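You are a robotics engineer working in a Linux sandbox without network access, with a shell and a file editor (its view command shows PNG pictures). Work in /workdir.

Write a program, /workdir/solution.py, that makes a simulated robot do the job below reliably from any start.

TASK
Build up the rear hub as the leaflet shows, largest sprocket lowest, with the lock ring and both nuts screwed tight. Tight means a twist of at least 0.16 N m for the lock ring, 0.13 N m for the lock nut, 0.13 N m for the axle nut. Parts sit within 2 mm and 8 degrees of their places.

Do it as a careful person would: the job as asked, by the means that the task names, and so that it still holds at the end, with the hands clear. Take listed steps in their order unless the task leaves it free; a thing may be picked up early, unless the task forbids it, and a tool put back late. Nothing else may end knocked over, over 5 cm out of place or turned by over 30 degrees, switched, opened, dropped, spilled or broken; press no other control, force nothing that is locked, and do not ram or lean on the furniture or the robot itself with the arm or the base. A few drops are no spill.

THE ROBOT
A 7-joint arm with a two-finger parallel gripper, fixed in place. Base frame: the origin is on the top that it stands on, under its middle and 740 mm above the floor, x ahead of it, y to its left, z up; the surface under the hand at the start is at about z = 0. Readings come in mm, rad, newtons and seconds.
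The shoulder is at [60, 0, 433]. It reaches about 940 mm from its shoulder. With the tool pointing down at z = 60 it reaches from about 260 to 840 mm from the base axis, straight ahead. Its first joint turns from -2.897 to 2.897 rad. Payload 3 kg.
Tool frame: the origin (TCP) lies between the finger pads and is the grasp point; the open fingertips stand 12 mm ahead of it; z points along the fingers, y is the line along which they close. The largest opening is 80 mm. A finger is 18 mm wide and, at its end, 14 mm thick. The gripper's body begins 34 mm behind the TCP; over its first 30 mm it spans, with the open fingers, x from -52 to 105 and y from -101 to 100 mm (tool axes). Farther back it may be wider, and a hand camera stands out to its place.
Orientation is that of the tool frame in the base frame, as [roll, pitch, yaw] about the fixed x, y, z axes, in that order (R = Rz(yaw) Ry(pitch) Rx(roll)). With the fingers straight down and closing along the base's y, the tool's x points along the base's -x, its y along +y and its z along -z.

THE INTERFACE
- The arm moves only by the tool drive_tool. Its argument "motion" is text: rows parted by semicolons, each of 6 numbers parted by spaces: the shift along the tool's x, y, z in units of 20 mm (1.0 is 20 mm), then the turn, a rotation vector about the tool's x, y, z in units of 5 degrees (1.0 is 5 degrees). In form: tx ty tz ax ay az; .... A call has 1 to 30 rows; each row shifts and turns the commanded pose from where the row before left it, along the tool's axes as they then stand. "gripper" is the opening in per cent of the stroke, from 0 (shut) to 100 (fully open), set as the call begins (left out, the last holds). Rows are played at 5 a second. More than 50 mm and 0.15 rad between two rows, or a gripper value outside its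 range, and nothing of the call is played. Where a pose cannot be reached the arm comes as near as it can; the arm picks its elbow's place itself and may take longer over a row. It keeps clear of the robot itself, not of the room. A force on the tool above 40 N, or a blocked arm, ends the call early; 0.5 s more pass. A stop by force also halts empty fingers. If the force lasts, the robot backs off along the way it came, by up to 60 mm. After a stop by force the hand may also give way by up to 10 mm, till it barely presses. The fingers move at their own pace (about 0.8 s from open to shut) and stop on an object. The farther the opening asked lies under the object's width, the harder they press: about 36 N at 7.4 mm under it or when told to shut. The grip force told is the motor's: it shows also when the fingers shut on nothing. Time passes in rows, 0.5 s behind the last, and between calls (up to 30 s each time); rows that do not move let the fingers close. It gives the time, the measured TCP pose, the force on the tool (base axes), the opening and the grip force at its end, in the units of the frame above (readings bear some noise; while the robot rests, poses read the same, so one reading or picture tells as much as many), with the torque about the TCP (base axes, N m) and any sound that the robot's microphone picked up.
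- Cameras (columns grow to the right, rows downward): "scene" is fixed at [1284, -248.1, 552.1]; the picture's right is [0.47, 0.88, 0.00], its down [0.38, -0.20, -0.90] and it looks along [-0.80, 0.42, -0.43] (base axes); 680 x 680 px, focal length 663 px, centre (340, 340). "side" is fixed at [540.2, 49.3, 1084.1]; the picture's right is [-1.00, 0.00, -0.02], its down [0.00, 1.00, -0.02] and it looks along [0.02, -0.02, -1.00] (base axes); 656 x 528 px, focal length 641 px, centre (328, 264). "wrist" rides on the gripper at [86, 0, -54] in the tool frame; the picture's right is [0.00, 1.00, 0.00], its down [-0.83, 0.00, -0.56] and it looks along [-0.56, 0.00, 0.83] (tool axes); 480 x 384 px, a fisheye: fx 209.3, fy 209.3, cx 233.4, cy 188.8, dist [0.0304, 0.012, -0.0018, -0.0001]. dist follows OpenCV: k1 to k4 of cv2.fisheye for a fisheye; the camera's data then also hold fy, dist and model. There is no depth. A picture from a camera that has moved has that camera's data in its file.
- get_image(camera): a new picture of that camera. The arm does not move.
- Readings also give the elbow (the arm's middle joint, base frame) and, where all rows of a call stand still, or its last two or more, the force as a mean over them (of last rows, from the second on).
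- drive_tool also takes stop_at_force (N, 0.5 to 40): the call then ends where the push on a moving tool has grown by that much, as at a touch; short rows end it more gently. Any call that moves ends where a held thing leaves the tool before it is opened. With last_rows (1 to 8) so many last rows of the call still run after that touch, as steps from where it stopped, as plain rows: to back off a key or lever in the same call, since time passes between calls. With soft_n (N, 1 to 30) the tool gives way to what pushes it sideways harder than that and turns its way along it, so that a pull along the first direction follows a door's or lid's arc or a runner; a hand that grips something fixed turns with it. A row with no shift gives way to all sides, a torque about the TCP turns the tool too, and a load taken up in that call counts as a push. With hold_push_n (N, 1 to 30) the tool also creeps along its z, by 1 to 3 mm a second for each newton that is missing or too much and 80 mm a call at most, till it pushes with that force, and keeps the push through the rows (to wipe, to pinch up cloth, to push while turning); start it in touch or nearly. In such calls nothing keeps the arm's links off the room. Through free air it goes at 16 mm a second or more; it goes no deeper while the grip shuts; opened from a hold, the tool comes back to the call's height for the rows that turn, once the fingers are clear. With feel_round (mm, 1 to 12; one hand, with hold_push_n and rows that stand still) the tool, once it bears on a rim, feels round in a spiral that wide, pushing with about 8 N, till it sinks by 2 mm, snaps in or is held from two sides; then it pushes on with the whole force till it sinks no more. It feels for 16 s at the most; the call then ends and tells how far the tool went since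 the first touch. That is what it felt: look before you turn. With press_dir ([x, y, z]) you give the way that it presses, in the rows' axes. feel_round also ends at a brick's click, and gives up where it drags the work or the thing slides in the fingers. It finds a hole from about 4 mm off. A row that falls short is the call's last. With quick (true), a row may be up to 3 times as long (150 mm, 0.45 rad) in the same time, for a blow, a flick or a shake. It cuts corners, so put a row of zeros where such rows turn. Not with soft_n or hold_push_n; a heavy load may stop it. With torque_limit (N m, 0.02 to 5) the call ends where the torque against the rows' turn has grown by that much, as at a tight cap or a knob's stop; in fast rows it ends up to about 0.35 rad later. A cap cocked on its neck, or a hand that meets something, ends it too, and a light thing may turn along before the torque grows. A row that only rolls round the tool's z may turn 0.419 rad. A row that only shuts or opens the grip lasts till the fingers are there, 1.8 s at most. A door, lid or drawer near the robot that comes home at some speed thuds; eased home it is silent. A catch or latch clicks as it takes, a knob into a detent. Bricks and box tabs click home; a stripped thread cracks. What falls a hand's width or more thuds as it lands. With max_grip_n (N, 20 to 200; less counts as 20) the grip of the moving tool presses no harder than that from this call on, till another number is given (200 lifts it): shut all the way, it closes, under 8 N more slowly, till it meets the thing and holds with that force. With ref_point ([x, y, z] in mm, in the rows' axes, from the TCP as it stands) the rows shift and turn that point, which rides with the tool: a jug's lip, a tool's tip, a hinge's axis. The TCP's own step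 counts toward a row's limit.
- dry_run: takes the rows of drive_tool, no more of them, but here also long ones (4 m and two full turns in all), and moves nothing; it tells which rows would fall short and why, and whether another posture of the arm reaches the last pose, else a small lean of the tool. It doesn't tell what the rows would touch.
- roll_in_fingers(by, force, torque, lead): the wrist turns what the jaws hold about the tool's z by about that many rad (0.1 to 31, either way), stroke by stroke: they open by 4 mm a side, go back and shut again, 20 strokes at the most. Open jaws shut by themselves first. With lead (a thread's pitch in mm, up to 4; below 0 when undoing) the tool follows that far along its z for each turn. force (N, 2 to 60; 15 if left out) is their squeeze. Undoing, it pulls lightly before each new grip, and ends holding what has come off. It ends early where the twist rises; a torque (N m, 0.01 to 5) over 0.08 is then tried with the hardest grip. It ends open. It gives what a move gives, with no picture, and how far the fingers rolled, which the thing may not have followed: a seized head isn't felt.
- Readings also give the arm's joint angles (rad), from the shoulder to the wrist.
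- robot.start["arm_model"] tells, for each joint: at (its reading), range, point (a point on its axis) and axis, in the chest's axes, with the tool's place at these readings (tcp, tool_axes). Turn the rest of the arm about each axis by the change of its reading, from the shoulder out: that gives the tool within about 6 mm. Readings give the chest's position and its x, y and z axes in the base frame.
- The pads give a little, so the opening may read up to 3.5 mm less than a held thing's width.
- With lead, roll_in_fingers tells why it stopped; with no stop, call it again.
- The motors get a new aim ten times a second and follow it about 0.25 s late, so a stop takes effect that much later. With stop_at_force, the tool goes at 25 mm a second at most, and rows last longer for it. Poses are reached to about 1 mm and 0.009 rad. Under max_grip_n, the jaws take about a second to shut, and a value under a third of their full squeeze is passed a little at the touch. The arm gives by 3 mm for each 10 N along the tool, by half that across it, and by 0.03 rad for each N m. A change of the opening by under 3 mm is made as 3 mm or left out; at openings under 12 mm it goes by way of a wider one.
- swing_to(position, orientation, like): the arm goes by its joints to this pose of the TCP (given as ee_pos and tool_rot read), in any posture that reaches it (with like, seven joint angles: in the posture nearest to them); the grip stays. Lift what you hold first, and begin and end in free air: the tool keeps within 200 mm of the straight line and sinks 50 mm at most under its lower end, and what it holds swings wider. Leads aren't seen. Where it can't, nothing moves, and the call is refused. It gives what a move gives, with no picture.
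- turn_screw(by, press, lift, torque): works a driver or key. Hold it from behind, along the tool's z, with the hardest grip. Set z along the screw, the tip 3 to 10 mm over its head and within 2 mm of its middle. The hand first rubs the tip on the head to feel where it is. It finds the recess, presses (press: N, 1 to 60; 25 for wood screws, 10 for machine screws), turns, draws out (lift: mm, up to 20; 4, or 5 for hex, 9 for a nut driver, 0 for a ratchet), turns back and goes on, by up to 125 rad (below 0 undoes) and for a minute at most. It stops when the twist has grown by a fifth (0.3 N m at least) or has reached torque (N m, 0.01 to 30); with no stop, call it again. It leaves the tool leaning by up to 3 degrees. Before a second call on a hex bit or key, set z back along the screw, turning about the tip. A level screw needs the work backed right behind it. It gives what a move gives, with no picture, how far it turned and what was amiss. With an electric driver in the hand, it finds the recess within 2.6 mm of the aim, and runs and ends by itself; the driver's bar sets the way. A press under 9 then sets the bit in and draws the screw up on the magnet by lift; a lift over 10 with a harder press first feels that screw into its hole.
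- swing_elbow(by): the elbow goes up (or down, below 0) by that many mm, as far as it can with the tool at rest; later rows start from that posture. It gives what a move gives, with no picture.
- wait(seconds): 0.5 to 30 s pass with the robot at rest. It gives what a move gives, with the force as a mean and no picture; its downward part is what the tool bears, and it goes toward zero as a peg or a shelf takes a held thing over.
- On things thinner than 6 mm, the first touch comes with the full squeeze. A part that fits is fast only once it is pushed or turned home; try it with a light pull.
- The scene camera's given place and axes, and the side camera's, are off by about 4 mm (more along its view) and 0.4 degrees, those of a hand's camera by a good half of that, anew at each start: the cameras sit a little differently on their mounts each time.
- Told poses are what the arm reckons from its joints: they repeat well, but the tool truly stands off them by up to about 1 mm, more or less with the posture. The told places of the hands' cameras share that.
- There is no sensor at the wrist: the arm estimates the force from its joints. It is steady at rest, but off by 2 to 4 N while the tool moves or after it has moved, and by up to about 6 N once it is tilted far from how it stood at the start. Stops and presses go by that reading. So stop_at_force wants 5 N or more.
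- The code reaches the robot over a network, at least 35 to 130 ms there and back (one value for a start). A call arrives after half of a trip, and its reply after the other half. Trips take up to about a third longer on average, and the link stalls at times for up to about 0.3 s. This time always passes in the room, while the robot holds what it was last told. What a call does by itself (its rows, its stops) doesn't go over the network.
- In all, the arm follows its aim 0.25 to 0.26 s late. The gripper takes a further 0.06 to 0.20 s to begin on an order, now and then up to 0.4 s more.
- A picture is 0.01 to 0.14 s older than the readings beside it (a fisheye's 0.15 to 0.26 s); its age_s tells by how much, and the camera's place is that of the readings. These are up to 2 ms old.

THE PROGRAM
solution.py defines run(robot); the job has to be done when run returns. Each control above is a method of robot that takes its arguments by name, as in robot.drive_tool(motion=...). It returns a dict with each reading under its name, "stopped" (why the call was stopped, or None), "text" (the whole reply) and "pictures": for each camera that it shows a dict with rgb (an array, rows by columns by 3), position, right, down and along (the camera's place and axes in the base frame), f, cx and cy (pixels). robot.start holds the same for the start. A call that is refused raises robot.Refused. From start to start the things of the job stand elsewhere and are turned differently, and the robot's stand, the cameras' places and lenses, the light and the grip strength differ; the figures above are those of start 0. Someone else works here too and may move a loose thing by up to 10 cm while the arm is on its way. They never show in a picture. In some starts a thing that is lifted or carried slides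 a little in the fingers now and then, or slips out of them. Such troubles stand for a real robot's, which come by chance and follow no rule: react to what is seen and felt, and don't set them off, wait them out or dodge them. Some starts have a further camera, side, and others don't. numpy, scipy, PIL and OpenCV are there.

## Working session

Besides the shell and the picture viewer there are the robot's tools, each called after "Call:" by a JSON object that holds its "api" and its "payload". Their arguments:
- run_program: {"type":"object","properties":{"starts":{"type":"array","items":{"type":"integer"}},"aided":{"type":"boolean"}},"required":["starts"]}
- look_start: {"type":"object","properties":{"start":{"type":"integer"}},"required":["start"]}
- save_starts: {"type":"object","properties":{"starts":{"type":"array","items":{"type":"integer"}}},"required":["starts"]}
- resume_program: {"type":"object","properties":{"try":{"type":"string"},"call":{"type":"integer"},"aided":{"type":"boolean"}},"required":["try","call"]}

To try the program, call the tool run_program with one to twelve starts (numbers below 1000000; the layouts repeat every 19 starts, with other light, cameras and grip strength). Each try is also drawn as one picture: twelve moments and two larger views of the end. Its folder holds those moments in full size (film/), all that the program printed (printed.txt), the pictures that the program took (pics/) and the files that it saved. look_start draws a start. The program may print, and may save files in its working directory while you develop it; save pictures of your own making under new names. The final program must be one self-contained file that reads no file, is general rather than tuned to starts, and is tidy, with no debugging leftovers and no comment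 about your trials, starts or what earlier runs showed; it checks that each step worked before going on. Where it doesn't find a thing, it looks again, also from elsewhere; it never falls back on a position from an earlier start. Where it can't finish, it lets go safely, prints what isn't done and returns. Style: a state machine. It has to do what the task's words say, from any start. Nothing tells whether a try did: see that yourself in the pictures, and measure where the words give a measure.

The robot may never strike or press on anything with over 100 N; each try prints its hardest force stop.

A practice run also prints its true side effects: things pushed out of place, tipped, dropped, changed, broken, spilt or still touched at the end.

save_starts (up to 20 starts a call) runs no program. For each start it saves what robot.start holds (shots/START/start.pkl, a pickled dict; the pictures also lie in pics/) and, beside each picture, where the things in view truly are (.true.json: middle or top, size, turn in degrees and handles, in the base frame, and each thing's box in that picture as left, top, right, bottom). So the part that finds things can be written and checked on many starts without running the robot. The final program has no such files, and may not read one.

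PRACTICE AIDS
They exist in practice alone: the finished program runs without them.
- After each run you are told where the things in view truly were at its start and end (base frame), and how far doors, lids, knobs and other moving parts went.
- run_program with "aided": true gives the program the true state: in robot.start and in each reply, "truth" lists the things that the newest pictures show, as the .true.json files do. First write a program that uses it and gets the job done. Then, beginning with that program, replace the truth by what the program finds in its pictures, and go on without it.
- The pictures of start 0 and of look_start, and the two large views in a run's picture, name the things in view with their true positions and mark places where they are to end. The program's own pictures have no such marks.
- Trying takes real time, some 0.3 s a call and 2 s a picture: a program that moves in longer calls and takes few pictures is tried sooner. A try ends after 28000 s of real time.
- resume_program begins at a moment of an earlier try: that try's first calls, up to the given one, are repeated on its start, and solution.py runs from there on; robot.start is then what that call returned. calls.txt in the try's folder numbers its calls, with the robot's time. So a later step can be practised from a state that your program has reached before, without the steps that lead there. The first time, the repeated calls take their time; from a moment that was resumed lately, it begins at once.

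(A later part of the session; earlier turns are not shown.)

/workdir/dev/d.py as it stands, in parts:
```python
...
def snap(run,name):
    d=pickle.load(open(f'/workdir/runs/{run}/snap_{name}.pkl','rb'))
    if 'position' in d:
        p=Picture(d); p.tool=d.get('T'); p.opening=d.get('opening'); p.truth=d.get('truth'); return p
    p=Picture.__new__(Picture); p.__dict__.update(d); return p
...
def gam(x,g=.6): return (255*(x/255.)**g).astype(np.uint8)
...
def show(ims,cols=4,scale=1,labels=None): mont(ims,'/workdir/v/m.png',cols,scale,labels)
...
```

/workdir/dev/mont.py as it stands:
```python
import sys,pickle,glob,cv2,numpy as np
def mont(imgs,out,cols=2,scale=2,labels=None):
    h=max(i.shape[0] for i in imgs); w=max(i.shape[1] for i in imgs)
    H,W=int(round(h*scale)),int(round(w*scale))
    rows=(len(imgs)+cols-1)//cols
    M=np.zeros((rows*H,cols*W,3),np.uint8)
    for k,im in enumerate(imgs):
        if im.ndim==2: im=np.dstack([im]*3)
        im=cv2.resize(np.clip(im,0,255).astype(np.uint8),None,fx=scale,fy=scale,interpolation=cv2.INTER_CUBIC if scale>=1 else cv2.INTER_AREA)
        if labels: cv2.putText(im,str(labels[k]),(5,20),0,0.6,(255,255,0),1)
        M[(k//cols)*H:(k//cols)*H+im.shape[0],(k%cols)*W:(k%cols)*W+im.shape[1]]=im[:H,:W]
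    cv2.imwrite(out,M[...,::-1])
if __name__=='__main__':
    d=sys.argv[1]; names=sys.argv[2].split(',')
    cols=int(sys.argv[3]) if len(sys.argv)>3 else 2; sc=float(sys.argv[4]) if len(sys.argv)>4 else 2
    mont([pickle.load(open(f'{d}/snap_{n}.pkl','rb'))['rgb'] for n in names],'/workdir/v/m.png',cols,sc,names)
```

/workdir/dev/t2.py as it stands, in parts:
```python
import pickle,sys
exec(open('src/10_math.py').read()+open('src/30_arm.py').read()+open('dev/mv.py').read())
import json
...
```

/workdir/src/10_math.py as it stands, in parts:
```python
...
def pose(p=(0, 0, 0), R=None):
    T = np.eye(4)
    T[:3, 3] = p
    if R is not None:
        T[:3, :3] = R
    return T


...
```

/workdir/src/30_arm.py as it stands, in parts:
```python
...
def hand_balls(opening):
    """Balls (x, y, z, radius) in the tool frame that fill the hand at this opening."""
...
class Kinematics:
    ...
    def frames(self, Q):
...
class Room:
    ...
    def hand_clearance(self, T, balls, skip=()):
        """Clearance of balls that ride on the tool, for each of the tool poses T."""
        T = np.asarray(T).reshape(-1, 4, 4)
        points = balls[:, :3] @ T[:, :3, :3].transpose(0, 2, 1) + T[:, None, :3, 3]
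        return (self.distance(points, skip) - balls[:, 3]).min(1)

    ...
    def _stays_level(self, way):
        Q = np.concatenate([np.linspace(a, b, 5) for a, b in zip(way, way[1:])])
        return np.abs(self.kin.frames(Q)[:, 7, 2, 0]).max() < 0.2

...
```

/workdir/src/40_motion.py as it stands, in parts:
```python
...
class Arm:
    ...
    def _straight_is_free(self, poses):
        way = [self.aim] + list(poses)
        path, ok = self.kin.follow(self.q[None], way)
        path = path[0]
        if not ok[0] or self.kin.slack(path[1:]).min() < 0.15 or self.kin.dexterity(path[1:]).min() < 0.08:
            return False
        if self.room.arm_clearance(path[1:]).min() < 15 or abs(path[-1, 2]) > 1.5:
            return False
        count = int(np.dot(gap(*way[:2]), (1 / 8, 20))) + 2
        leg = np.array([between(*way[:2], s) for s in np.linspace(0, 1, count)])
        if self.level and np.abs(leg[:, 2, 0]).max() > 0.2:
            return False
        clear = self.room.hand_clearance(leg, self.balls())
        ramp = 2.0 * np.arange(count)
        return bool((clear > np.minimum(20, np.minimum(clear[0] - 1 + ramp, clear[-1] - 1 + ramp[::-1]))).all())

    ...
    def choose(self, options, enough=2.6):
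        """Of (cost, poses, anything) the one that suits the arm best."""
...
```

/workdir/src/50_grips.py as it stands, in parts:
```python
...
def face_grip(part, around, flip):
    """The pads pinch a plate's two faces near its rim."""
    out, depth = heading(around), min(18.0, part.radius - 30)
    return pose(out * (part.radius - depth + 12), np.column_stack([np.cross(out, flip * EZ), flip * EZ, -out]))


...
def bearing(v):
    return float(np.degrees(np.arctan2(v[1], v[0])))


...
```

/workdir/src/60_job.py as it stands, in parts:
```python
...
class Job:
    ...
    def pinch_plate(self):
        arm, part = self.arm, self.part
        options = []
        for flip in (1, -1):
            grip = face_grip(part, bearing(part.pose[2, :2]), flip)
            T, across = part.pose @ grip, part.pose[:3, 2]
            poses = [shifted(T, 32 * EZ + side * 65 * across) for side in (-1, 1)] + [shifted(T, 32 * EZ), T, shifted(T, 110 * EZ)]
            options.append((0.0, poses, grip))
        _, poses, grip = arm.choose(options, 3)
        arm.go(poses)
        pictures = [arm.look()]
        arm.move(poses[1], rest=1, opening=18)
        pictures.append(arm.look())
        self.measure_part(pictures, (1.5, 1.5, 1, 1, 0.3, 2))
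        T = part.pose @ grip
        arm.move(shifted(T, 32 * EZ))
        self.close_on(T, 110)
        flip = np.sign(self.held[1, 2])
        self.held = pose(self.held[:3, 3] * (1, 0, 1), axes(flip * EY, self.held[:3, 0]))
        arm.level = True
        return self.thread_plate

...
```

```bash
cd /workdir; cat dev/log.py dev/mock.py dev/mockfit.py dev/d.py dev/t11.py dev/cam.py dev/build.sh
```

```text
# ================================================================ dev layer
import time,pickle,os,traceback
np.set_printoptions(precision=2, suppress=True, linewidth=220)
_log=open('log.txt','w') if os.getcwd()!='/workdir' else None
_J={'n':0,'job':None,'fits':0}
def _fmt(t):
    if isinstance(t,Fit): return 'x%s err%s score %.2f sup %.0f'%(t.x,t.error,t.score,t.support)
    if isinstance(t,(float,np.floating)): return '%.2f'%t
    return str(t)
def note(*things):
    j=_J['job']; extra=''
    for t in things:
        if isinstance(t,Fit) and t.sights:
            _J['fits']+=1; extra=' #%d'%_J['fits']
            pickle.dump([(getattr(s.picture,'n',None),s.samples(t.x,1200)[1:3]) for s in t.sights],open('fit_%04d.pkl'%_J['fits'],'wb'))
    print('%6.1f c%d'%(j.arm.reply['t'],_J.get('calls',0)),*[_fmt(t) for t in things],extra,file=_log,flush=True)
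_look=Arm.look
def _logged_look(self,camera='wrist'):
    p=_look(self,camera); _J['n']+=1; p.n=_J['n']; j=_J['job']
    d=dict(p.__dict__); d.update(truth=self.seen.get('truth'),q=self.q,hub=j.hub,board=j.board,held=j.held,part=j.part and j.part.name,stack=[(x.name,getattr(x,'phase',0)) for x in j.stack],poses={x.name:x.pose for x in j.parts})
    pickle.dump(d,open('snap_%d.pkl'%p.n,'wb'))
    msg=''
    if j.part is not None and j.hub is not None and self.seen.get('truth'):
        guess=(self.T@j.held) if j.held is not None else j.part.pose
        key='spacer' if j.part.kind=='spacer' else j.part.name.split()[-1]
        c=[t for t in self.seen['truth'] if t['name'].endswith(key) and abs(t['size'][0]-2*j.part.radius)<2]
        if c and guess is None: guess=j.hub@pose((0,0,j.part.seat))
        if c:
            t=min(c,key=lambda t:np.linalg.norm(t['centre']-guess[:3,3]))
            msg='TRUE-guess %s z %d yaw %.0f (guess %.1f) tilt %d'%(t['centre']-guess[:3,3],t['centre'][2],t['yaw'],bearing(guess[:3,0]),t['tilt'])
    note('  pic',p.n,camera,msg); return p
Arm.look=_logged_look
class _Counting:
    def __init__(s,r): s._r=r; s.start=r.start; s.Refused=r.Refused
    def __getattr__(s,n):
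        f=getattr(s._r,n)
        def g(**k):
            _J['calls']=_J.get('calls',0)+1; d=f(**k)
            if n!='get_image':
                snd=[l for l in d['text'].split('\n') if 'sound' in l or 'hear' in l or 'microphone' in l]
                if d['stopped'] or snd or n in ('roll_in_fingers',): note('   ',n,(d['stopped'] or '')[:150],snd,d['text'].split('\n')[0][:300] if n=='roll_in_fingers' else '')
            return d
        return g
def _wrap(name):
    f=getattr(Job,name)
    def g(self,*a,**k):
        note('==',name,self.part.name if self.part else '','real %.0f cpu %.0f'%(time.time()-_J['t0'],time.process_time()))
        pickle.dump(_state(self),open('state_%04d.pkl'%_J.get('calls',0),'wb'))
        return f(self,*a,**k)
    g.__name__=name; setattr(Job,name,g)
def _state(j):
    a=j.arm
    return dict(board=j.board,hub=j.hub,held=j.held,part=j.part and j.part.name,stack=[p.name for p in j.stack],parts={p.name:(p.pose,getattr(p,'phase',0)) for p in j.parts},mount=a.mount,told=a.told_mount,aim=a.aim,load=a.load,level=a.level)
for _n in STATES_TO_LOG: _wrap(_n)
def run(robot):
    _J['t0']=time.time(); j=Job(_Counting(robot)); _J['job']=j
    try: j.run()
    except Exception:
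        note(traceback.format_exc()); print(traceback.format_exc().split('\n')[-2])
        try: j.arm.look(); j.arm.look('scene')
        except Exception: pass
    print('stack',len(j.stack),'real %.0f'%(time.time()-_J['t0']))
import sys,os,pickle,json,importlib.util,numpy as np,time
from scipy.spatial.transform import Rotation
def load(path='/workdir/solution.py'):
    spec=importlib.util.spec_from_file_location('sol',path); S=importlib.util.module_from_spec(spec); spec.loader.exec_module(S); return S
class Mock:
    class Refused(Exception): pass
    def __init__(s,S,i):
        s.S=S; s.start=pickle.load(open(f'/workdir/shots/{i}/start.pkl','rb'))
        s.start['truth']=json.load(open(f'/workdir/shots/{i}/pics/000_side.true.json'))['things']
        s.kin=S.Kinematics(s.start); s.q=np.array(s.start['joint angles']); s.T=S.pose(s.start['ee_pos'],Rotation.from_euler('xyz',s.start['tool_rot']).as_matrix())
        s.mount=S.inverse(s.T)@S.camera_pose(s.start['pictures']['wrist']); s.t=0; s.op=80.; s.calls=0; s.held=None
    def reply(s,**k):
        s.calls+=1
        return dict(stopped=None,text='',t=s.t,ee_pos=list(s.T[:3,3]),tool_rot=list(Rotation.from_matrix(s.T[:3,:3]).as_euler('xyz')),force=[0,0,0],wrist_torque=[0,0,0],opening=s.op,finger_force=0,pictures={},**{'joint angles':list(s.q)},**k)
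    def drive_tool(s,motion,gripper=None,**k):
        rows=[np.array(r.split(),float) for r in motion.split(';')]; assert 1<=len(rows)<=30
        if gripper is not None: s.op=gripper*.8
        for r in rows:
            assert np.linalg.norm(r[:3])*20<=50.01 and (np.radians(np.linalg.norm(r[3:])*5)<=0.1501 or (np.abs(r[3:5]).max()<1e-4 and abs(np.radians(r[5]*5))<=.419)),r
            T=s.T@s.S.pose(r[:3]*20,s.S.rotmat(np.radians(r[3:]*5)))
            p,ok=s.kin.follow(s.q[None],[s.T,T]); s.q=p[0,-1]; s.T=T; s.t+=.2
            if not ok[0]: print('MOCK: row falls short')
        s.t+=.6; return s.reply()
    def swing_to(s,position,orientation,like):
        s.T=s.S.pose(position,Rotation.from_euler('xyz',orientation).as_matrix()); q=s.kin.solve(np.array([like]),s.T,5)[0][0]; s.t+=1+1.5*np.abs(q-s.q).max(); s.q=q; return s.reply()
    def roll_in_fingers(s,**k): s.t+=5; return s.reply()
    def wait(s,seconds): s.t+=seconds; return s.reply()
    def get_image(s,camera):
        p=dict(s.start['pictures'][camera])
        if camera=='wrist':
            C=s.T@s.mount; p.update(position=C[:3,3],right=C[:3,0],down=C[:3,1],along=C[:3,2])
        return dict(pictures={camera:p},truth=s.start['truth'],text='',stopped=None)
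if __name__=='__main__':
    S=load(); os.makedirs('/tmp/mock',exist_ok=True); os.chdir('/tmp/mock')
    for i in sys.argv[1:]:
        print('== start',i); m=Mock(S,int(i)); S.run(m); print('calls',m.calls,'t',m.t)
import sys; sys.path.insert(0,'/workdir/dev')
from mock import *
import cam
S=load(); os.makedirs('/tmp/mock',exist_ok=True); os.chdir('/tmp/mock'); S._log=open('/tmp/mock/log.txt','w')
class F(S.Fit):
    def __init__(s,sights,spread,x=None,**k):
        s.sights=sights; s.x=np.zeros(len(spread)) if x is None else np.array(x); s.error=np.array(spread)*.01; s.score=.6; s.support=300; sights[0].measure(s.x,np.array(spread),3,100)
S.Fit=F
for i in sys.argv[1:]:
    o,R=cam.board_true(int(i)); S.find_board=lambda p,parts:(8,S.pose(o,R))
    m=Mock(S,int(i)); t=time.time(); print('== start',i,end=' '); S.run(m); print('   calls',m.calls,'t %.0f'%m.t)
import sys,os,glob,pickle,cv2,numpy as np
sys.path.insert(0,'/workdir/dev')
from mont import mont
np.set_printoptions(precision=2,suppress=True,linewidth=200)
for f in sorted(glob.glob('/workdir/src/*.py')): exec(compile(open(f).read(),f,'exec'))
def snap(run,name):
    d=pickle.load(open(f'/workdir/runs/{run}/snap_{name}.pkl','rb'))
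    if 'position' in d:
        p=Picture(d); p.tool=d.get('T'); p.opening=d.get('opening'); p.truth=d.get('truth'); return p
    p=Picture.__new__(Picture); p.__dict__.update(d); return p
def rect(pic,T,w,h,res):
    u=(np.arange(int(w*res))+.5)/res-w/2; v=h/2-(np.arange(int(h*res))+.5)/res
    P=apply(T,np.stack(np.broadcast_arrays(u[None,:],v[:,None],0.),-1))
    uv=pic.project(P).astype(np.float32)
    return cv2.remap(pic.rgb,uv[...,0],uv[...,1],cv2.INTER_CUBIC)
def gam(x,g=.6): return (255*(x/255.)**g).astype(np.uint8)
def grid(im,w,h,res,st=10,o=(0,0)):
    im=im.copy()
    for y in np.arange(np.ceil((o[1]-h/2)/st)*st,o[1]+h/2,st):
        r=int((h/2-(y-o[1]))*res); im[r:r+1,::4]=(0,255,255); cv2.putText(im,'%g'%y,(0,r),0,.4,(255,255,0))
    for x in np.arange(np.ceil((o[0]-w/2)/st)*st,o[0]+w/2,st):
        c=int((x-o[0]+w/2)*res); im[::4,c:c+1]=(0,255,255); cv2.putText(im,'%g'%x,(c,10),0,.4,(255,255,0))
    return im
def zoom(pic,P,half,k,pts=None,g=1):
    c=pic.project(P); M=np.array([[k,0,k*half-k*c[0]],[0,k,k*half-k*c[1]]],float)
    im=gam(cv2.warpAffine(pic.rgb,M,(int(2*half*k),)*2,flags=cv2.INTER_CUBIC),g)
    if pts is not None and len(pts):
        for u in np.round((pic.project(pts)-c+half)*k).astype(int).reshape(-1,2):
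            if 0<=u[0]<im.shape[1] and 0<=u[1]<im.shape[0]: im[u[1],u[0]]=(0,255,0)
    return im
def show(ims,cols=4,scale=1,labels=None): mont(ims,'/workdir/v/m.png',cols,scale,labels)
if os.path.exists('/workdir/v/m.png'): os.remove('/workdir/v/m.png')
def overlay(fit,half=None,size=400,g=.7,which=None):
    out=[]
    for s in fit.sights if which is None else [fit.sights[i] for i in which]:
        pts,pix,n,o=s.samples(fit.x,1500)
        if not len(pix): out.append(np.zeros((size,size,3),np.uint8)); continue
        c=(pix.min(0)+pix.max(0))/2; h=half or (pix.max(0)-pix.min(0)).max()/2+6; k=size/2/h
        im=gam(cv2.warpAffine(s.picture.rgb,np.array([[k,0,k*h-k*c[0]],[0,k,k*h-k*c[1]]],float),(size,size),flags=cv2.INTER_CUBIC),g)
        off,st=s.picture.edges_across(pix,n,3); near=(st*np.exp(-.5*(off/.7)**2)).max(1)
        for u,w in zip(np.round((pix-c+h)*k).astype(int),near):
            if 0<=u[0]<size and 0<=u[1]<size: im[u[1],u[0]]=(0,255,0) if w>.35 else (255,0,255)
        out.append(im)
    return out
def step6(x): return pose(x[:3],rotmat(np.radians(x[3:6])))
def scale(r,z=1,y=None): return np.diag([r,r if y is None else y,z,1.])
def rectangle(x,y): return [(-x,-y),(x,-y),(x,y),(-x,y)]
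def pics14():
    x=pickle.load(open('/workdir/v/cal14.pkl','rb')); out={}
    for run in ('010_start14','004_start14'):
        for f in sorted(glob.glob(f'/workdir/runs/{run}/snap_*.pkl')):
            n=os.path.basename(f)[5:-4]; p=snap(run,n)
            if p.dist is None: continue
            p.T=p.T@step6(x[:6]); p.opening=p.opening or 80; out[n]=p
    return out,pose((520+x[6],75+x[7],0))
exec(open('/workdir/dev/d.py').read())
import cam
def job(i):
    class R: start=cam.start(i)
    j=Job(R); o,Rr=cam.board_true(i); j.set_board(pose(o,Rr)); return j
def why(j,poses):
    r=j.room; Q=r.kin.postures(poses[0],None,100)
    if not len(Q): return 'no IK'
    paths,ok=r.kin.follow(Q,poses); paths=paths[ok]
    if not len(paths): return 'no follow'
    flat=paths.reshape(-1,7); c=r.arm_clearance(flat).reshape(paths.shape[:2]).min(1); s=r.kin.slack(paths).min(1); n=r.kin.dexterity(flat).reshape(paths.shape[:2]).min(1)
    i=np.argmax(np.minimum(c/35,1)+np.minimum(s/.35,1)+np.minimum(n/.2,1)); return 'c%.0f s%.2f n%.2f'%(c[i],s[i],n[i])
if __name__=='__main__':
  for i in (0,17,4,6,10,12):
    j=job(i); print(i,j.arm.kin.shoulder)
    for part in j.parts:
        if part.kind!='plate': continue
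        out=[]
        for flip in (1,-1):
          for off in (-15,0,15):
            T=part.pose@face_grip(part,85+off,flip); out.append(why(j,[shifted(T,32*EZ),T,shifted(T,110*EZ)]))
        print('  ',part.name[:8],out); part.pose=None; j.furnish()
import numpy as np, cv2, pickle
def proj(pic,P):
    P=np.asarray(P,float); Rc=np.column_stack([pic['right'],pic['down'],pic['along']])
    X=(P-pic['position'])@Rc
    if 'dist' in pic and pic.get('model')=='fisheye':
        r=np.hypot(X[...,0],X[...,1])+1e-9; th=np.arctan2(r,X[...,2]); k=pic['dist']; t2=th*th
        td=th*(1+t2*(k[0]+t2*(k[1]+t2*(k[2]+t2*k[3]))))
        return np.stack([pic['cx']+pic['f']*td*X[...,0]/r,pic['cy']+pic['fy']*td*X[...,1]/r],-1)
    return np.stack([pic['cx']+pic['f']*X[...,0]/X[...,2],pic['cy']+pic['f']*X[...,1]/X[...,2]],-1)
def plane(pic,o,ex,ey,w,h,res):
    """picture of the plane through o; ex to the right, ey up; w x h mm, res px/mm"""
    u=(np.arange(int(w*res))+.5)/res-w/2; v=h/2-(np.arange(int(h*res))+.5)/res
    P=np.array(o,float)+u[None,:,None]*np.array(ex,float)+v[:,None,None]*np.array(ey,float)
    uv=proj(pic,P).astype(np.float32)
    return cv2.remap(pic['rgb'],uv[...,0],uv[...,1],cv2.INTER_CUBIC)
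def grid(im,w,h,res,st=10,o=(0,0)):
    im=im.copy()
    for y in np.arange(np.ceil((o[1]-h/2)/st)*st,o[1]+h/2,st):
        r=int((h/2-(y-o[1]))*res); im[r:r+1,::4]=(0,255,255); cv2.putText(im,'%g'%y,(0,r),0,.4,(255,255,0))
    for x in np.arange(np.ceil((o[0]-w/2)/st)*st,o[0]+w/2,st):
        c=int((x-o[0]+w/2)*res); im[::4,c:c+1]=(0,255,255); cv2.putText(im,'%g'%x,(c,10),0,.4,(255,255,0))
    return im
def gam(x,g=.6): return (255*(x/255.)**g).astype(np.uint8)
def L(run,n): return pickle.load(open(f'/workdir/runs/{run}/snap_{n}.pkl','rb'))
import json,os
def board_true(i):
    t=json.load(open(f'/workdir/shots/{i}/pics/000_side.true.json'))['things']+json.load(open(f'/workdir/shots/{i}/pics/000_scene.true.json'))['things']
    return board_from_truth(t)
REF={'spoke guard':(-175,95),'twenty-eight tooth sprocket':(-205,45),'twenty-four tooth sprocket':(-140,-2),'twenty-one tooth sprocket':(-225,-42),'eighteen tooth sprocket':(-130,-78),'sixteen tooth sprocket':(-225,-110),'fourteen tooth sprocket':(-130,-145),'twelve tooth sprocket':(-215,-160)}
def board_from_truth(t):
    s=[x for x in t if x['name'] in REF and x['tilt']==90]
    a=np.radians(s[0]['yaw']); R=np.array([[np.cos(a),-np.sin(a),0],[np.sin(a),np.cos(a),0],[0,0,1]])
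    o=np.mean([np.array(x['centre'][:2])-R[:2,:2]@REF[x['name']] for x in s],0)
    return np.r_[o,0],R
def start(i): return pickle.load(open(f'/workdir/shots/{i}/start.pkl','rb'))
IDS=sorted(int(x) for x in os.listdir('/workdir/shots'))
#!/bin/bash
cd /workdir
python - "$@" <<'P'
import glob,re,sys
s=''.join(open(f).read() for f in sorted(glob.glob('src/*.py')))
states=sorted(set(re.findall(r'(?:return|:|else|state =) self\.(\w+)(?=[,}\s]|$)',s[s.index('class Job'):]))&set(re.findall(r'def (\w+)\(self\):',s[s.index('class Job'):])))
s+='\nSTATES_TO_LOG=%r\n'%states+open('dev/log.py').read()+''.join(open(f).read() for f in sys.argv[1:])
open('solution.py','w').write(s); print(states)
P
```

View /workdir/start0/pics/000_scene.png

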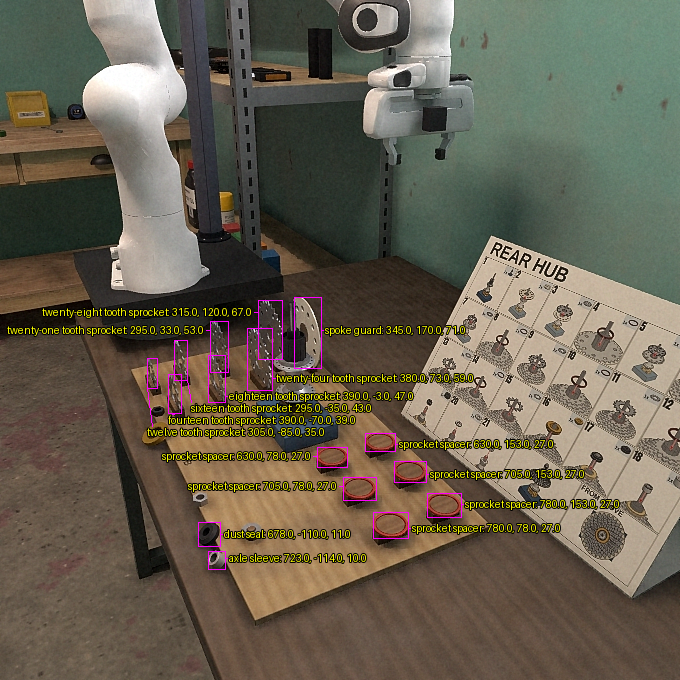

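View /workdir/start0/pics/000_side.png

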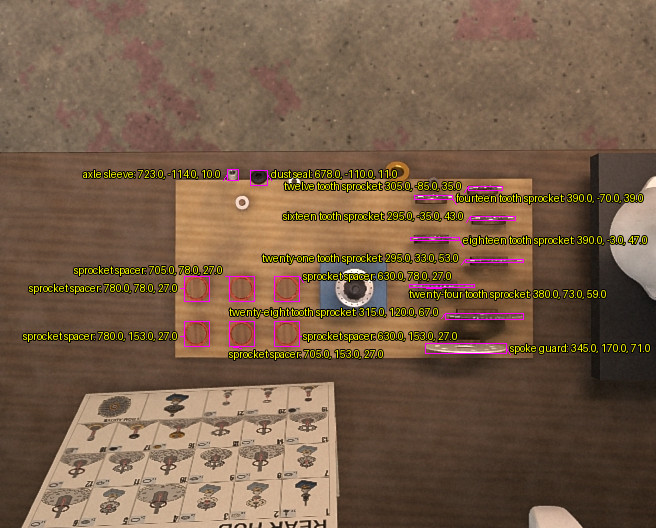

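```bash
cd /workdir; python - <<'P'
import re
def sub(f,a,b,n=1):
    s=open(f).read(); assert a in s,(f,a); open(f,'w').write(s.replace(a,b) if n==0 else s.replace(a,b,n))
sub('src/30_arm.py',"""        return np.abs(self.kin.frames(Q)[:, 7, 2, 0]).max() < 0.2""","""        slope = np.abs(self.kin.frames(Q)[:, 7, 2, 0])
        return slope.max() < max(0.15, slope[0], slope[-1]) + 0.05""")
sub('src/40_motion.py',"""np.abs(leg[:, 2, 0]).max() > 0.2:""","""np.abs(leg[:, 2, 0]).max() > max(0.15, *np.abs(leg[[0, -1], 2, 0])) + 0.05:""")
sub('src/60_job.py',"""        for flip in (1, -1):
            grip = face_grip(part, bearing(part.pose[2, :2]), flip)
""","""        for flip, off in itertools.product((1, -1), (0, -15, 15, -25, 25)):
            grip = face_grip(part, bearing(part.pose[2, :2]) + off, flip)
""")
sub('src/60_job.py',"""            options.append((0.0, poses, grip))
        _, poses, grip = arm.choose(options, 3)""","""            if self.room.hand_clearance(poses, hand_balls(18), (part.name,)).min() > 3:
                options.append((abs(off) / 50, poses, grip))
        _, poses, grip = arm.choose(options)""")
P
dev/build.sh; time python dev/mockfit.py 0 4 6 10 12 17
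```

```text
['calibrate', 'check_seat', 'next_part', 'pinch_plate', 'survey', 'take_cog', 'take_spacer', 'thread_plate', 'thread_ring']
== start 0 stack 14 real 28
   calls 272 t 424
== start 4 stack 14 real 33
   calls 280 t 420
== start 6 sol.Trouble: no free way for the arm
stack 2 real 14
   calls 51 t 80
== start 10 stack 14 real 37
   calls 276 t 416
== start 12 sol.Trouble: no free way for the arm
stack 2 real 13
   calls 52 t 82
== start 17 stack 14 real 29
   calls 266 t 410
real	2m35.115s
user	2m32.243s
sys	0m2.790s
```

```bash
cd /workdir; grep -n -A14 Traceback /tmp/mock/log.txt | head -40
```

```text
602:  80.2 c798 Traceback (most recent call last):
603-  File "/workdir/solution.py", line 1318, in run
604-    try: j.run()
605-         ~~~~~^^
606-  File "/workdir/solution.py", line 976, in run
607-    state = state()
608-  File "/workdir/solution.py", line 1310, in g
609-    return f(self,*a,**k)
610-  File "/workdir/solution.py", line 1150, in take_spacer
611-    self.take_across([(abs(lean - 50) / 60 + abs(off) / 200, rim_grip(side + off, lean, self.rim_reach()))
612-    ~~~~~~~~~~~~~~~~^^^^^^^^^^^^^^^^^^^^^^^^^^^^^^^^^^^^^^^^^^^^^^^^^^^^^^^^^^^^^^^^^^^^^^^^^^^^^^^^^^^^^^
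613-                      for side in (90, 270) for off in range(-45, 46, 15) for lean in (45, 50, 55)], 41)
614-                      ^^^^^^^^^^^^^^^^^^^^^^^^^^^^^^^^^^^^^^^^^^^^^^^^^^^^^^^^^^^^^^^^^^^^^^^^^^^^^^^^^^
615-  File "/workdir/solution.py", line 1136, in take_across
616-    arm.go(poses)
--
952:  82.0 c1234 Traceback (most recent call last):
953-  File "/workdir/solution.py", line 1318, in run
954-    try: j.run()
955-         ~~~~~^^
956-  File "/workdir/solution.py", line 976, in run
957-    state = state()
958-  File "/workdir/solution.py", line 1310, in g
959-    return f(self,*a,**k)
960-  File "/workdir/solution.py", line 1150, in take_spacer
961-    self.take_across([(abs(lean - 50) / 60 + abs(off) / 200, rim_grip(side + off, lean, self.rim_reach()))
962-    ~~~~~~~~~~~~~~~~^^^^^^^^^^^^^^^^^^^^^^^^^^^^^^^^^^^^^^^^^^^^^^^^^^^^^^^^^^^^^^^^^^^^^^^^^^^^^^^^^^^^^^
963-                      for side in (90, 270) for off in range(-45, 46, 15) for lean in (45, 50, 55)], 41)
964-                      ^^^^^^^^^^^^^^^^^^^^^^^^^^^^^^^^^^^^^^^^^^^^^^^^^^^^^^^^^^^^^^^^^^^^^^^^^^^^^^^^^^
965-  File "/workdir/solution.py", line 1136, in take_across
966-    arm.go(poses)
```

Call:
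{"api": "run_program", "payload": {"starts": [0,4,10,17], "aided": true}}

```text
start 0: the program ran to its end; ended at 107 s after 83 calls; force stops 0; side effects: none; picture: runs/011_start0/film.png
truly, at the start (base frame, mm): spoke guard middle [345.0, 170.0, 71.0], turned 0.0 degrees; twenty-eight tooth sprocket middle [315.0, 120.0, 67.0], turned 0.0 degrees; sprocket spacer middle [630.0, 153.0, 27.0], turned 0.0 degrees; twenty-four tooth sprocket middle [380.0, 73.0, 59.0], turned 0.0 degrees; sprocket spacer middle [705.0, 153.0, 27.0], turned 0.0 degrees; twenty-one tooth sprocket middle [295.0, 33.0, 53.0], turned 0.0 degrees; sprocket spacer middle [780.0, 153.0, 27.0], turned 0.0 degrees; eighteen tooth sprocket middle [390.0, -3.0, 47.0], turned 0.0 degrees; sprocket spacer middle [630.0, 78.0, 27.0], turned 0.0 degrees; sixteen tooth sprocket middle [295.0, -35.0, 43.0], turned 0.0 degrees; sprocket spacer middle [705.0, 78.0, 27.0], turned 0.0 degrees; fourteen tooth sprocket middle [390.0, -70.0, 39.0], turned 0.0 degrees; sprocket spacer middle [780.0, 78.0, 27.0], turned 0.0 degrees; twelve tooth sprocket middle [305.0, -85.0, 35.0], turned 0.0 degrees; dust seal middle [678.0, -110.0, 11.0], turned -9.0 degrees; axle sleeve middle [723.0, -114.0, 10.0], turned 45.0 degrees
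truly, at the end (base frame, mm): spoke guard middle [520.0, 75.0, 128.0], turned 41.0 degrees; twenty-eight tooth sprocket middle [520.0, 75.0, 143.0], turned 81.0 degrees; sprocket spacer middle [630.0, 153.0, 27.0], turned 0.0 degrees; twenty-four tooth sprocket middle [380.0, 73.0, 59.0], turned 0.0 degrees; sprocket spacer middle [705.0, 153.0, 27.0], turned 0.0 degrees; twenty-one tooth sprocket middle [295.0, 33.0, 53.0], turned 0.0 degrees; sprocket spacer middle [780.0, 153.0, 27.0], turned 0.0 degrees; eighteen tooth sprocket middle [390.0, -3.0, 47.0], turned 0.0 degrees; sprocket spacer middle [630.0, 78.0, 27.0], turned 0.0 degrees; sixteen tooth sprocket middle [295.0, -35.0, 43.0], turned 0.0 degrees; sprocket spacer middle [705.0, 78.0, 27.0], turned 0.0 degrees; fourteen tooth sprocket middle [390.0, -70.0, 39.0], turned 0.0 degrees; sprocket spacer middle [780.0, 78.0, 27.0], turned 0.0 degrees; twelve tooth sprocket middle [305.0, -85.0, 35.0], turned 0.0 degrees; dust seal middle [678.0, -110.0, 11.0], turned -9.0 degrees; axle sleeve middle [723.0, -114.0, 10.0], turned 46.0 degrees
<run_path>.Trouble: the 28 tooth sprocket is not where it was
stack 2 real 146

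start 4: the program ran to its end; ended at 146 s after 125 calls; force stops 0; side effects: none; picture: runs/011_start4/film.png
truly, at the start (base frame, mm): spoke guard middle [378.0, -619.0, 71.0], turned 135.0 degrees; twenty-eight tooth sprocket middle [435.0, -605.0, 67.0], turned 135.0 degrees; sprocket spacer middle [189.0, -405.0, 27.0], turned 135.0 degrees; twenty-four tooth sprocket middle [422.0, -525.0, 59.0], turned 135.0 degrees; sprocket spacer middle [136.0, -352.0, 27.0], turned 135.0 degrees; twenty-one tooth sprocket middle [511.0, -557.0, 53.0], turned 135.0 degrees; sprocket spacer middle [83.0, -299.0, 27.0], turned 135.0 degrees; eighteen tooth sprocket middle [469.0, -465.0, 47.0], turned 135.0 degrees; sprocket spacer middle [242.0, -352.0, 27.0], turned 135.0 degrees; sixteen tooth sprocket middle [559.0, -509.0, 43.0], turned 135.0 degrees; sprocket spacer middle [189.0, -299.0, 27.0], turned 135.0 degrees; fourteen tooth sprocket middle [516.0, -417.0, 39.0], turned 135.0 degrees; sprocket spacer middle [136.0, -246.0, 27.0], turned 135.0 degrees; twelve tooth sprocket middle [587.0, -467.0, 35.0], turned 135.0 degrees; dust seal middle [432.0, -279.0, 12.0], turned -26.0 degrees; axle sleeve middle [39.0, -293.0, 15.0], turned -175.0 degrees
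truly, at the end (base frame, mm): spoke guard middle [322.0, -428.0, 128.0], turned -65.0 degrees; twenty-eight tooth sprocket middle [322.0, -428.0, 141.0], turned -66.0 degrees; sprocket spacer middle [189.0, -405.0, 27.0], turned 135.0 degrees; twenty-four tooth sprocket middle [422.0, -525.0, 59.0], turned 135.0 degrees; sprocket spacer middle [136.0, -352.0, 27.0], turned 135.0 degrees; twenty-one tooth sprocket middle [511.0, -557.0, 53.0], turned 135.0 degrees; sprocket spacer middle [83.0, -299.0, 27.0], turned 135.0 degrees; eighteen tooth sprocket middle [469.0, -465.0, 47.0], turned 135.0 degrees; sprocket spacer middle [242.0, -352.0, 27.0], turned 135.0 degrees; sixteen tooth sprocket middle [559.0, -509.0, 43.0], turned 135.0 degrees; sprocket spacer middle [189.0, -299.0, 27.0], turned 135.0 degrees; fourteen tooth sprocket middle [516.0, -417.0, 39.0], turned 135.0 degrees; sprocket spacer middle [136.0, -246.0, 27.0], turned 135.0 degrees; twelve tooth sprocket middle [587.0, -467.0, 35.0], turned 135.0 degrees; dust seal middle [432.0, -279.0, 12.0], turned -26.0 degrees; axle sleeve middle [39.0, -293.0, 15.0], turned -175.0 degrees
<run_path>.Trouble: the 28 tooth sprocket is not where it was
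stack 2 real 227

start 10: the program ran to its end; ended at 106 s after 82 calls; force stops 0; side effects: none; picture: runs/011_start10/film.png
truly, at the start (base frame, mm): spoke guard middle [654.0, 343.0, 71.0], turned -135.0 degrees; twenty-eight tooth sprocket middle [640.0, 399.0, 67.0], turned -135.0 degrees; sprocket spacer middle [441.0, 153.0, 27.0], turned -135.0 degrees; twenty-four tooth sprocket middle [561.0, 387.0, 59.0], turned -135.0 degrees; sprocket spacer middle [388.0, 100.0, 27.0], turned -135.0 degrees; twenty-one tooth sprocket middle [593.0, 475.0, 53.0], turned -135.0 degrees; sprocket spacer middle [334.0, 47.0, 27.0], turned -135.0 degrees; eighteen tooth sprocket middle [500.0, 433.0, 47.0], turned -135.0 degrees; sprocket spacer middle [388.0, 206.0, 27.0], turned -135.0 degrees; sixteen tooth sprocket middle [545.0, 523.0, 43.0], turned -135.0 degrees; sprocket spacer middle [334.0, 153.0, 27.0], turned -135.0 degrees; fourteen tooth sprocket middle [453.0, 481.0, 39.0], turned -135.0 degrees; sprocket spacer middle [281.0, 100.0, 27.0], turned -135.0 degrees; twelve tooth sprocket middle [502.0, 551.0, 35.0], turned -135.0 degrees; dust seal middle [302.0, 211.0, 13.0], turned -54.0 degrees; axle sleeve middle [267.0, 310.0, 15.0], turned -134.0 degrees
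truly, at the end (base frame, mm): spoke guard middle [463.0, 286.0, 128.0], turned 85.0 degrees; twenty-eight tooth sprocket middle [463.0, 286.0, 140.0], turned 24.0 degrees; sprocket spacer middle [441.0, 153.0, 27.0], turned -135.0 degrees; twenty-four tooth sprocket middle [561.0, 387.0, 59.0], turned -135.0 degrees; sprocket spacer middle [388.0, 100.0, 27.0], turned -135.0 degrees; twenty-one tooth sprocket middle [593.0, 475.0, 53.0], turned -135.0 degrees; sprocket spacer middle [334.0, 47.0, 27.0], turned -135.0 degrees; eighteen tooth sprocket middle [500.0, 433.0, 47.0], turned -135.0 degrees; sprocket spacer middle [388.0, 206.0, 27.0], turned -135.0 degrees; sixteen tooth sprocket middle [545.0, 523.0, 43.0], turned -135.0 degrees; sprocket spacer middle [334.0, 153.0, 27.0], turned -135.0 degrees; fourteen tooth sprocket middle [453.0, 481.0, 39.0], turned -135.0 degrees; sprocket spacer middle [281.0, 100.0, 27.0], turned -135.0 degrees; twelve tooth sprocket middle [502.0, 551.0, 35.0], turned -135.0 degrees; dust seal middle [302.0, 211.0, 13.0], turned -54.0 degrees; axle sleeve middle [267.0, 310.0, 15.0], turned -134.0 degrees
<run_path>.Trouble: the 28 tooth sprocket is not where it was
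stack 2 real 142

start 17: the program ran to its end; ended at 132 s after 109 calls; force stops 0; side effects: none; picture: runs/011_start17/film.png
truly, at the start (base frame, mm): spoke guard middle [30.0, 345.0, 71.0], turned 90.0 degrees; twenty-eight tooth sprocket middle [80.0, 315.0, 67.0], turned 90.0 degrees; sprocket spacer middle [47.0, 630.0, 27.0], turned 90.0 degrees; twenty-four tooth sprocket middle [127.0, 380.0, 59.0], turned 90.0 degrees; sprocket spacer middle [47.0, 705.0, 27.0], turned 90.0 degrees; twenty-one tooth sprocket middle [167.0, 295.0, 53.0], turned 90.0 degrees; sprocket spacer middle [47.0, 780.0, 27.0], turned 90.0 degrees; eighteen tooth sprocket middle [203.0, 390.0, 47.0], turned 90.0 degrees; sprocket spacer middle [122.0, 630.0, 27.0], turned 90.0 degrees; sixteen tooth sprocket middle [235.0, 295.0, 43.0], turned 90.0 degrees; sprocket spacer middle [122.0, 705.0, 27.0], turned 90.0 degrees; fourteen tooth sprocket middle [270.0, 390.0, 39.0], turned 90.0 degrees; sprocket spacer middle [122.0, 780.0, 27.0], turned 90.0 degrees; twelve tooth sprocket middle [285.0, 305.0, 35.0], turned 90.0 degrees; dust seal middle [200.0, 705.0, 13.0], turned 90.0 degrees; axle sleeve middle [269.0, 556.0, 15.0], turned -170.0 degrees
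truly, at the end (base frame, mm): spoke guard middle [125.0, 520.0, 128.0], turned 130.0 degrees; twenty-eight tooth sprocket middle [125.0, 520.0, 141.0], turned 170.0 degrees; sprocket spacer middle [47.0, 630.0, 27.0], turned 90.0 degrees; twenty-four tooth sprocket middle [127.0, 380.0, 59.0], turned 90.0 degrees; sprocket spacer middle [47.0, 705.0, 27.0], turned 90.0 degrees; twenty-one tooth sprocket middle [167.0, 295.0, 53.0], turned 90.0 degrees; sprocket spacer middle [47.0, 780.0, 27.0], turned 90.0 degrees; eighteen tooth sprocket middle [203.0, 390.0, 47.0], turned 90.0 degrees; sprocket spacer middle [122.0, 630.0, 27.0], turned 90.0 degrees; sixteen tooth sprocket middle [235.0, 295.0, 43.0], turned 90.0 degrees; sprocket spacer middle [122.0, 705.0, 27.0], turned 90.0 degrees; fourteen tooth sprocket middle [270.0, 390.0, 39.0], turned 90.0 degrees; sprocket spacer middle [122.0, 780.0, 27.0], turned 90.0 degrees; twelve tooth sprocket middle [285.0, 305.0, 35.0], turned 90.0 degrees; dust seal middle [200.0, 705.0, 13.0], turned 90.0 degrees; axle sleeve middle [269.0, 556.0, 15.0], turned -170.0 degrees
<run_path>.Trouble: the 28 tooth sprocket is not where it was
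stack 2 real 215
```

```bash
cd /workdir; cut -c1-210 runs/011_start0/log.txt | grep -v '^  *File\|^    ' ; grep -h 'probe\|hub x' runs/011_start4/log.txt runs/011_start17/log.txt | cut -c1-150
```

```text
   0.0 c0 == survey  real 0 cpu 1 
   3.9 c2   pic 1 wrist  
   3.9 c2 board x[ 5.37 -1.27 -1.5   0.71] err[0.17 0.09 0.37 0.07] score 0.46 sup 520  #1
   3.9 c2 == calibrate  real 7 cpu 4 
  13.1 c6   pic 2 wrist  
  14.7 c8   pic 3 wrist  
  16.4 c10   pic 4 wrist  
  18.1 c12   pic 5 wrist  
  18.1 c12 calibration x[ 1.78  1.66 -0.09 -0.89  1.9   2.1   0.3   0.05  0.09 -0.18] err[0.04 0.04 0.47 0.23 0.34 0.29 0.41 0.03 0.13 0.19] score 0.57 sup 2685  #2
  18.1 c12 == next_part  real 21 cpu 7 
  18.1 c12 == pinch_plate spoke guard real 21 cpu 7 
  24.4 c15   pic 6 wrist TRUE-guess [-1.44  0.04  1.59] z 71 yaw 0 (guess -0.2) tilt 90 
  26.0 c17   pic 7 wrist TRUE-guess [-1.44  0.04  1.59] z 71 yaw 0 (guess -0.2) tilt 90 
  26.0 c17 spoke guard x[-1.65 -1.69  0.7   0.17  0.31 -0.03] err[0.07 0.07 0.05 0.07 0.06 0.18] score 0.63 sup 685  #3
  34.0 c24 gripped 1.60 36.20 [-0.08 -0.04 56.18] 
  35.7 c25 == thread_plate spoke guard real 36 cpu 7 
  47.2 c31   pic 8 wrist TRUE-guess [-2.04  2.52 -0.38] z 220 yaw 40 (guess 39.7) tilt 0 
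  48.5 c33   pic 9 wrist TRUE-guess [-1.54  2.62 -0.28] z 220 yaw 40 (guess 39.7) tilt 0 
  48.5 c33 hub x[ 0.07 -2.    1.53  0.51] err[0.05 0.13 0.12 0.19] score 0.47 sup 569  #4
  50.6 c35   pic 10 wrist TRUE-guess [-2.21  2.85 -0.08] z 164 yaw 40 (guess 40.2) tilt 0 
  50.6 c35 hub x[-0.   -0.4   0.5  -0.05] err[0.04 0.09 0.07 0.13] score 0.50 sup 889  #5
  58.9 c40 probe 0 0 0 False 140.40 [  0.38   0.5  139.24] [1.4, 1.5, 1.9] 
  62.6 c43 == check_seat spoke guard real 78 cpu 10 
  62.6 c44   pic 11 wrist TRUE-guess [-1.19  2.99 -0.44] z 128 yaw 40 (guess 0.3) tilt 0 
  62.6 c44 hub x[ 0.43 -0.28 -0.2  -0.49] err[0.08 0.21 0.18 0.24] score 0.56 sup 243  #6
  62.6 c44 spoke guard x[-0.35  0.03 -0.23 -0.35  0.06  0.64] err[0.19 0.16 0.14 0.12 0.12 0.22] score 0.60 sup 305  #7
  62.6 c44 == next_part spoke guard real 79 cpu 10 
  62.6 c44 == pinch_plate 28 tooth sprocket real 79 cpu 10 
  68.1 c47   pic 12 wrist TRUE-guess [-1.28 -0.05  1.27] z 67 yaw 0 (guess -0.2) tilt 90 
  69.6 c49   pic 13 wrist TRUE-guess [-1.28 -0.05  1.27] z 67 yaw 0 (guess -0.2) tilt 90 
  69.6 c49 28 tooth sprocket x[-1.02 -0.9   0.62  0.11  0.5  -0.01] err[0.13 0.09 0.06 0.09 0.08 0.14] score 0.38 sup 424  #8
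  77.3 c56 gripped 1.60 36.20 [ 0.13 -0.28 51.98] 
  78.9 c57 == thread_plate 28 tooth sprocket real 97 cpu 12 
  85.7 c62   pic 14 wrist TRUE-guess [-2.46  0.11  0.  ] z 222 yaw 80 (guess 79.7) tilt 0 
  86.9 c64   pic 15 wrist TRUE-guess [-2.26 -0.09 -0.49] z 222 yaw 80 (guess 79.7) tilt 0 
  86.9 c64 hub x[0.42 1.6  0.51 0.57] err[0.14 0.06 0.12 0.3 ] score 0.50 sup 355  #9
  89.0 c66   pic 16 wrist TRUE-guess [-2.37 -0.59 -0.24] z 165 yaw 80 (guess 80.5) tilt 0 
  89.0 c66 hub x[ 0.13 -0.13 -0.32 -0.45] err[0.09 0.04 0.08 0.13] score 0.53 sup 636  #10
  93.9 c71     drive_tool stopped in row 4: the force on the tool changed by as much as was asked; the commanded pose now lies on the row's line, as far along as the tool got []  
  95.2 c71 probe 0 0 0 True 150.90 [ -0.02  -0.11 161.57] [0.7, 1.5, 2.4] 
 102.3 c77 probe 0.60 0.00 0 False 150.90 [  0.58   1.45 151.36] [-0.3, 3.3, 0.9] 
 106.3 c80 == check_seat 28 tooth sprocket real 143 cpu 14 
 106.3 c81   pic 17 wrist TRUE-guess [-2.18  1.8  12.67] z 143 yaw 81 (guess -0.1) tilt 10 
 106.3 c81 hub x[0.04 0.15 0.63 0.13] err[0.21 0.08 0.17 0.22] score 0.56 sup 229  #11
 106.3 c81 28 tooth sprocket x[ 0.05  0.01  0.51 -0.55  1.67  4.3 ] err[0.27 0.37 0.26 0.29 0.32 0.46] score 0.14 sup 47  #12
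 106.3 c81 Traceback (most recent call last):
<run_path>.Trouble: the 28 tooth sprocket is not where it was
 
 106.3 c82   pic 18 wrist TRUE-guess [-2.22  1.65 12.04] z 143 yaw 81 (guess 80.0) tilt 10 
 106.3 c83   pic 19 scene TRUE-guess [-2.22  1.65 12.04] z 143 yaw 81 (guess 80.0) tilt 10 
  45.4 c35 hub x[-0.07 -0.48 -0.19 -0.23] err[0.1  0.08 0.1  0.18] score 0.61 sup 735  #4
  47.5 c37 hub x[-0.02  0.09  0.02 -0.06] err[0.08 0.06 0.08 0.13] score 0.57 sup 1010  #5
  55.9 c42 probe 0 0 0 False 140.40 [  0.43  -0.69 140.41] [2.2, 1.7, 3.2] 
  59.8 c46 hub x[-0.06 -0.07 -0.06 -0.61] err[0.16 0.13 0.17 0.26] score 0.61 sup 268  #6
  88.9 c70 hub x[-0.51 -0.54 -0.26 -0.03] err[0.1  0.08 0.11 0.25] score 0.60 sup 436  #9
  90.9 c72 hub x[ 0.07  0.05  0.09 -0.03] err[0.08 0.06 0.09 0.16] score 0.58 sup 674  #10
  96.7 c77 probe 0 0 0 True 149.90 [ -0.39   0.54 161.31] [-0.9, 1.9, 1.4] 
 103.8 c83 probe 0.60 0.00 0 True 149.90 [  0.75  -0.15 153.6 ] [-1.6, 0.1, 0.3] 
 109.7 c89 probe 0.30 0.52 0 True 149.90 [  0.55   0.37 160.35] [-0.8, 1.9, -1.9] 
 115.7 c95 probe -0.30 0.52 0 True 149.90 [  0.53   0.2  160.04] [-1.0, 2.1, -1.8] 
 121.9 c101 probe -0.60 0.00 0 True 149.90 [  0.65   0.18 160.3 ] [-1.2, 0.9, 0.3] 
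 128.2 c107 probe -0.30 -0.52 0 True 149.90 [  0.63  -0.06 157.04] [-1.7, 1.8, 0.1] 
 134.9 c113 probe 0.30 -0.52 0 True 149.90 [  0.73  -0.24 155.3 ] [-2.4, 2.0, -0.5] 
 141.9 c119 probe 1.20 0.00 0 False 149.90 [  0.72   0.03 150.8 ] [-1.7, 1.0, -0.1] 
 145.4 c123 hub x[ 0.05  0.65 -0.   -0.36] err[0.17 0.13 0.17 0.3 ] score 0.61 sup 249  #11
  45.8 c32 hub x[ 0.97 -1.22  2.2   0.34] err[0.11 0.07 0.1  0.18] score 0.56 sup 673  #4
  47.9 c34 hub x[-0.19  0.01  0.21 -0.2 ] err[0.08 0.05 0.07 0.12] score 0.54 sup 981  #5
  53.8 c39 probe 0 0 0 True 140.40 [  0.2    0.09 160.43] [-1.5, 1.5, 4.0] 
  60.0 c45 probe 0.60 0.00 0 True 140.40 [  1.21  -0.28 161.23] [-2.6, 1.7, 2.2] 
  66.2 c51 probe 0.30 0.52 0 True 140.40 [  0.15   0.62 159.61] [-2.7, 1.5, 3.8] 
  74.7 c57 probe -0.30 0.52 0 False 140.40 [ -0.35   1.22 140.64] [-2.9, 2.9, 3.8] 
  78.4 c61 hub x[-0.52  0.22  0.09  0.33] err[0.18 0.12 0.17 0.25] score 0.55 sup 237  #6
 100.0 c78 hub x[-0.11  0.34  0.21  0.23] err[0.13 0.06 0.11 0.3 ] score 0.58 sup 403  #9
 102.1 c80 hub x[ 0.38 -0.32 -0.39 -0.39] err[0.1  0.04 0.08 0.14] score 0.54 sup 629  #10
 108.2 c85 probe 0 0 0 True 150.40 [  0.2   -0.56 161.08] [-1.5, 0.4, 3.9] 
 114.3 c91 probe 0.60 0.00 0 True 150.40 [  0.28   0.98 160.61] [-4.7, -0.2, 2.5] 
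 120.4 c97 probe 0.30 0.52 0 True 150.40 [ -0.12   0.99 159.95] [-4.3, -0.7, 1.1] 
 127.5 c103 probe -0.30 0.52 0 False 150.40 [ -0.45   1.07 149.81] [-4.1, 2.3, 0.8] 
 131.2 c107 hub x[-0.75 -0.18 -0.04 -0.07] err[0.21 0.08 0.18 0.23] score 0.57 sup 231  #11
```

```bash
cd /workdir; python - <<'P'
exec(open('dev/d.py').read())
a=[gam(snap('011_start0',n).rgb,.7) for n in (15,16,17)]+[gam(snap('011_start4',15).rgb,.7)]
show(a,2,1.0)
P
```

```text
(no output)
```

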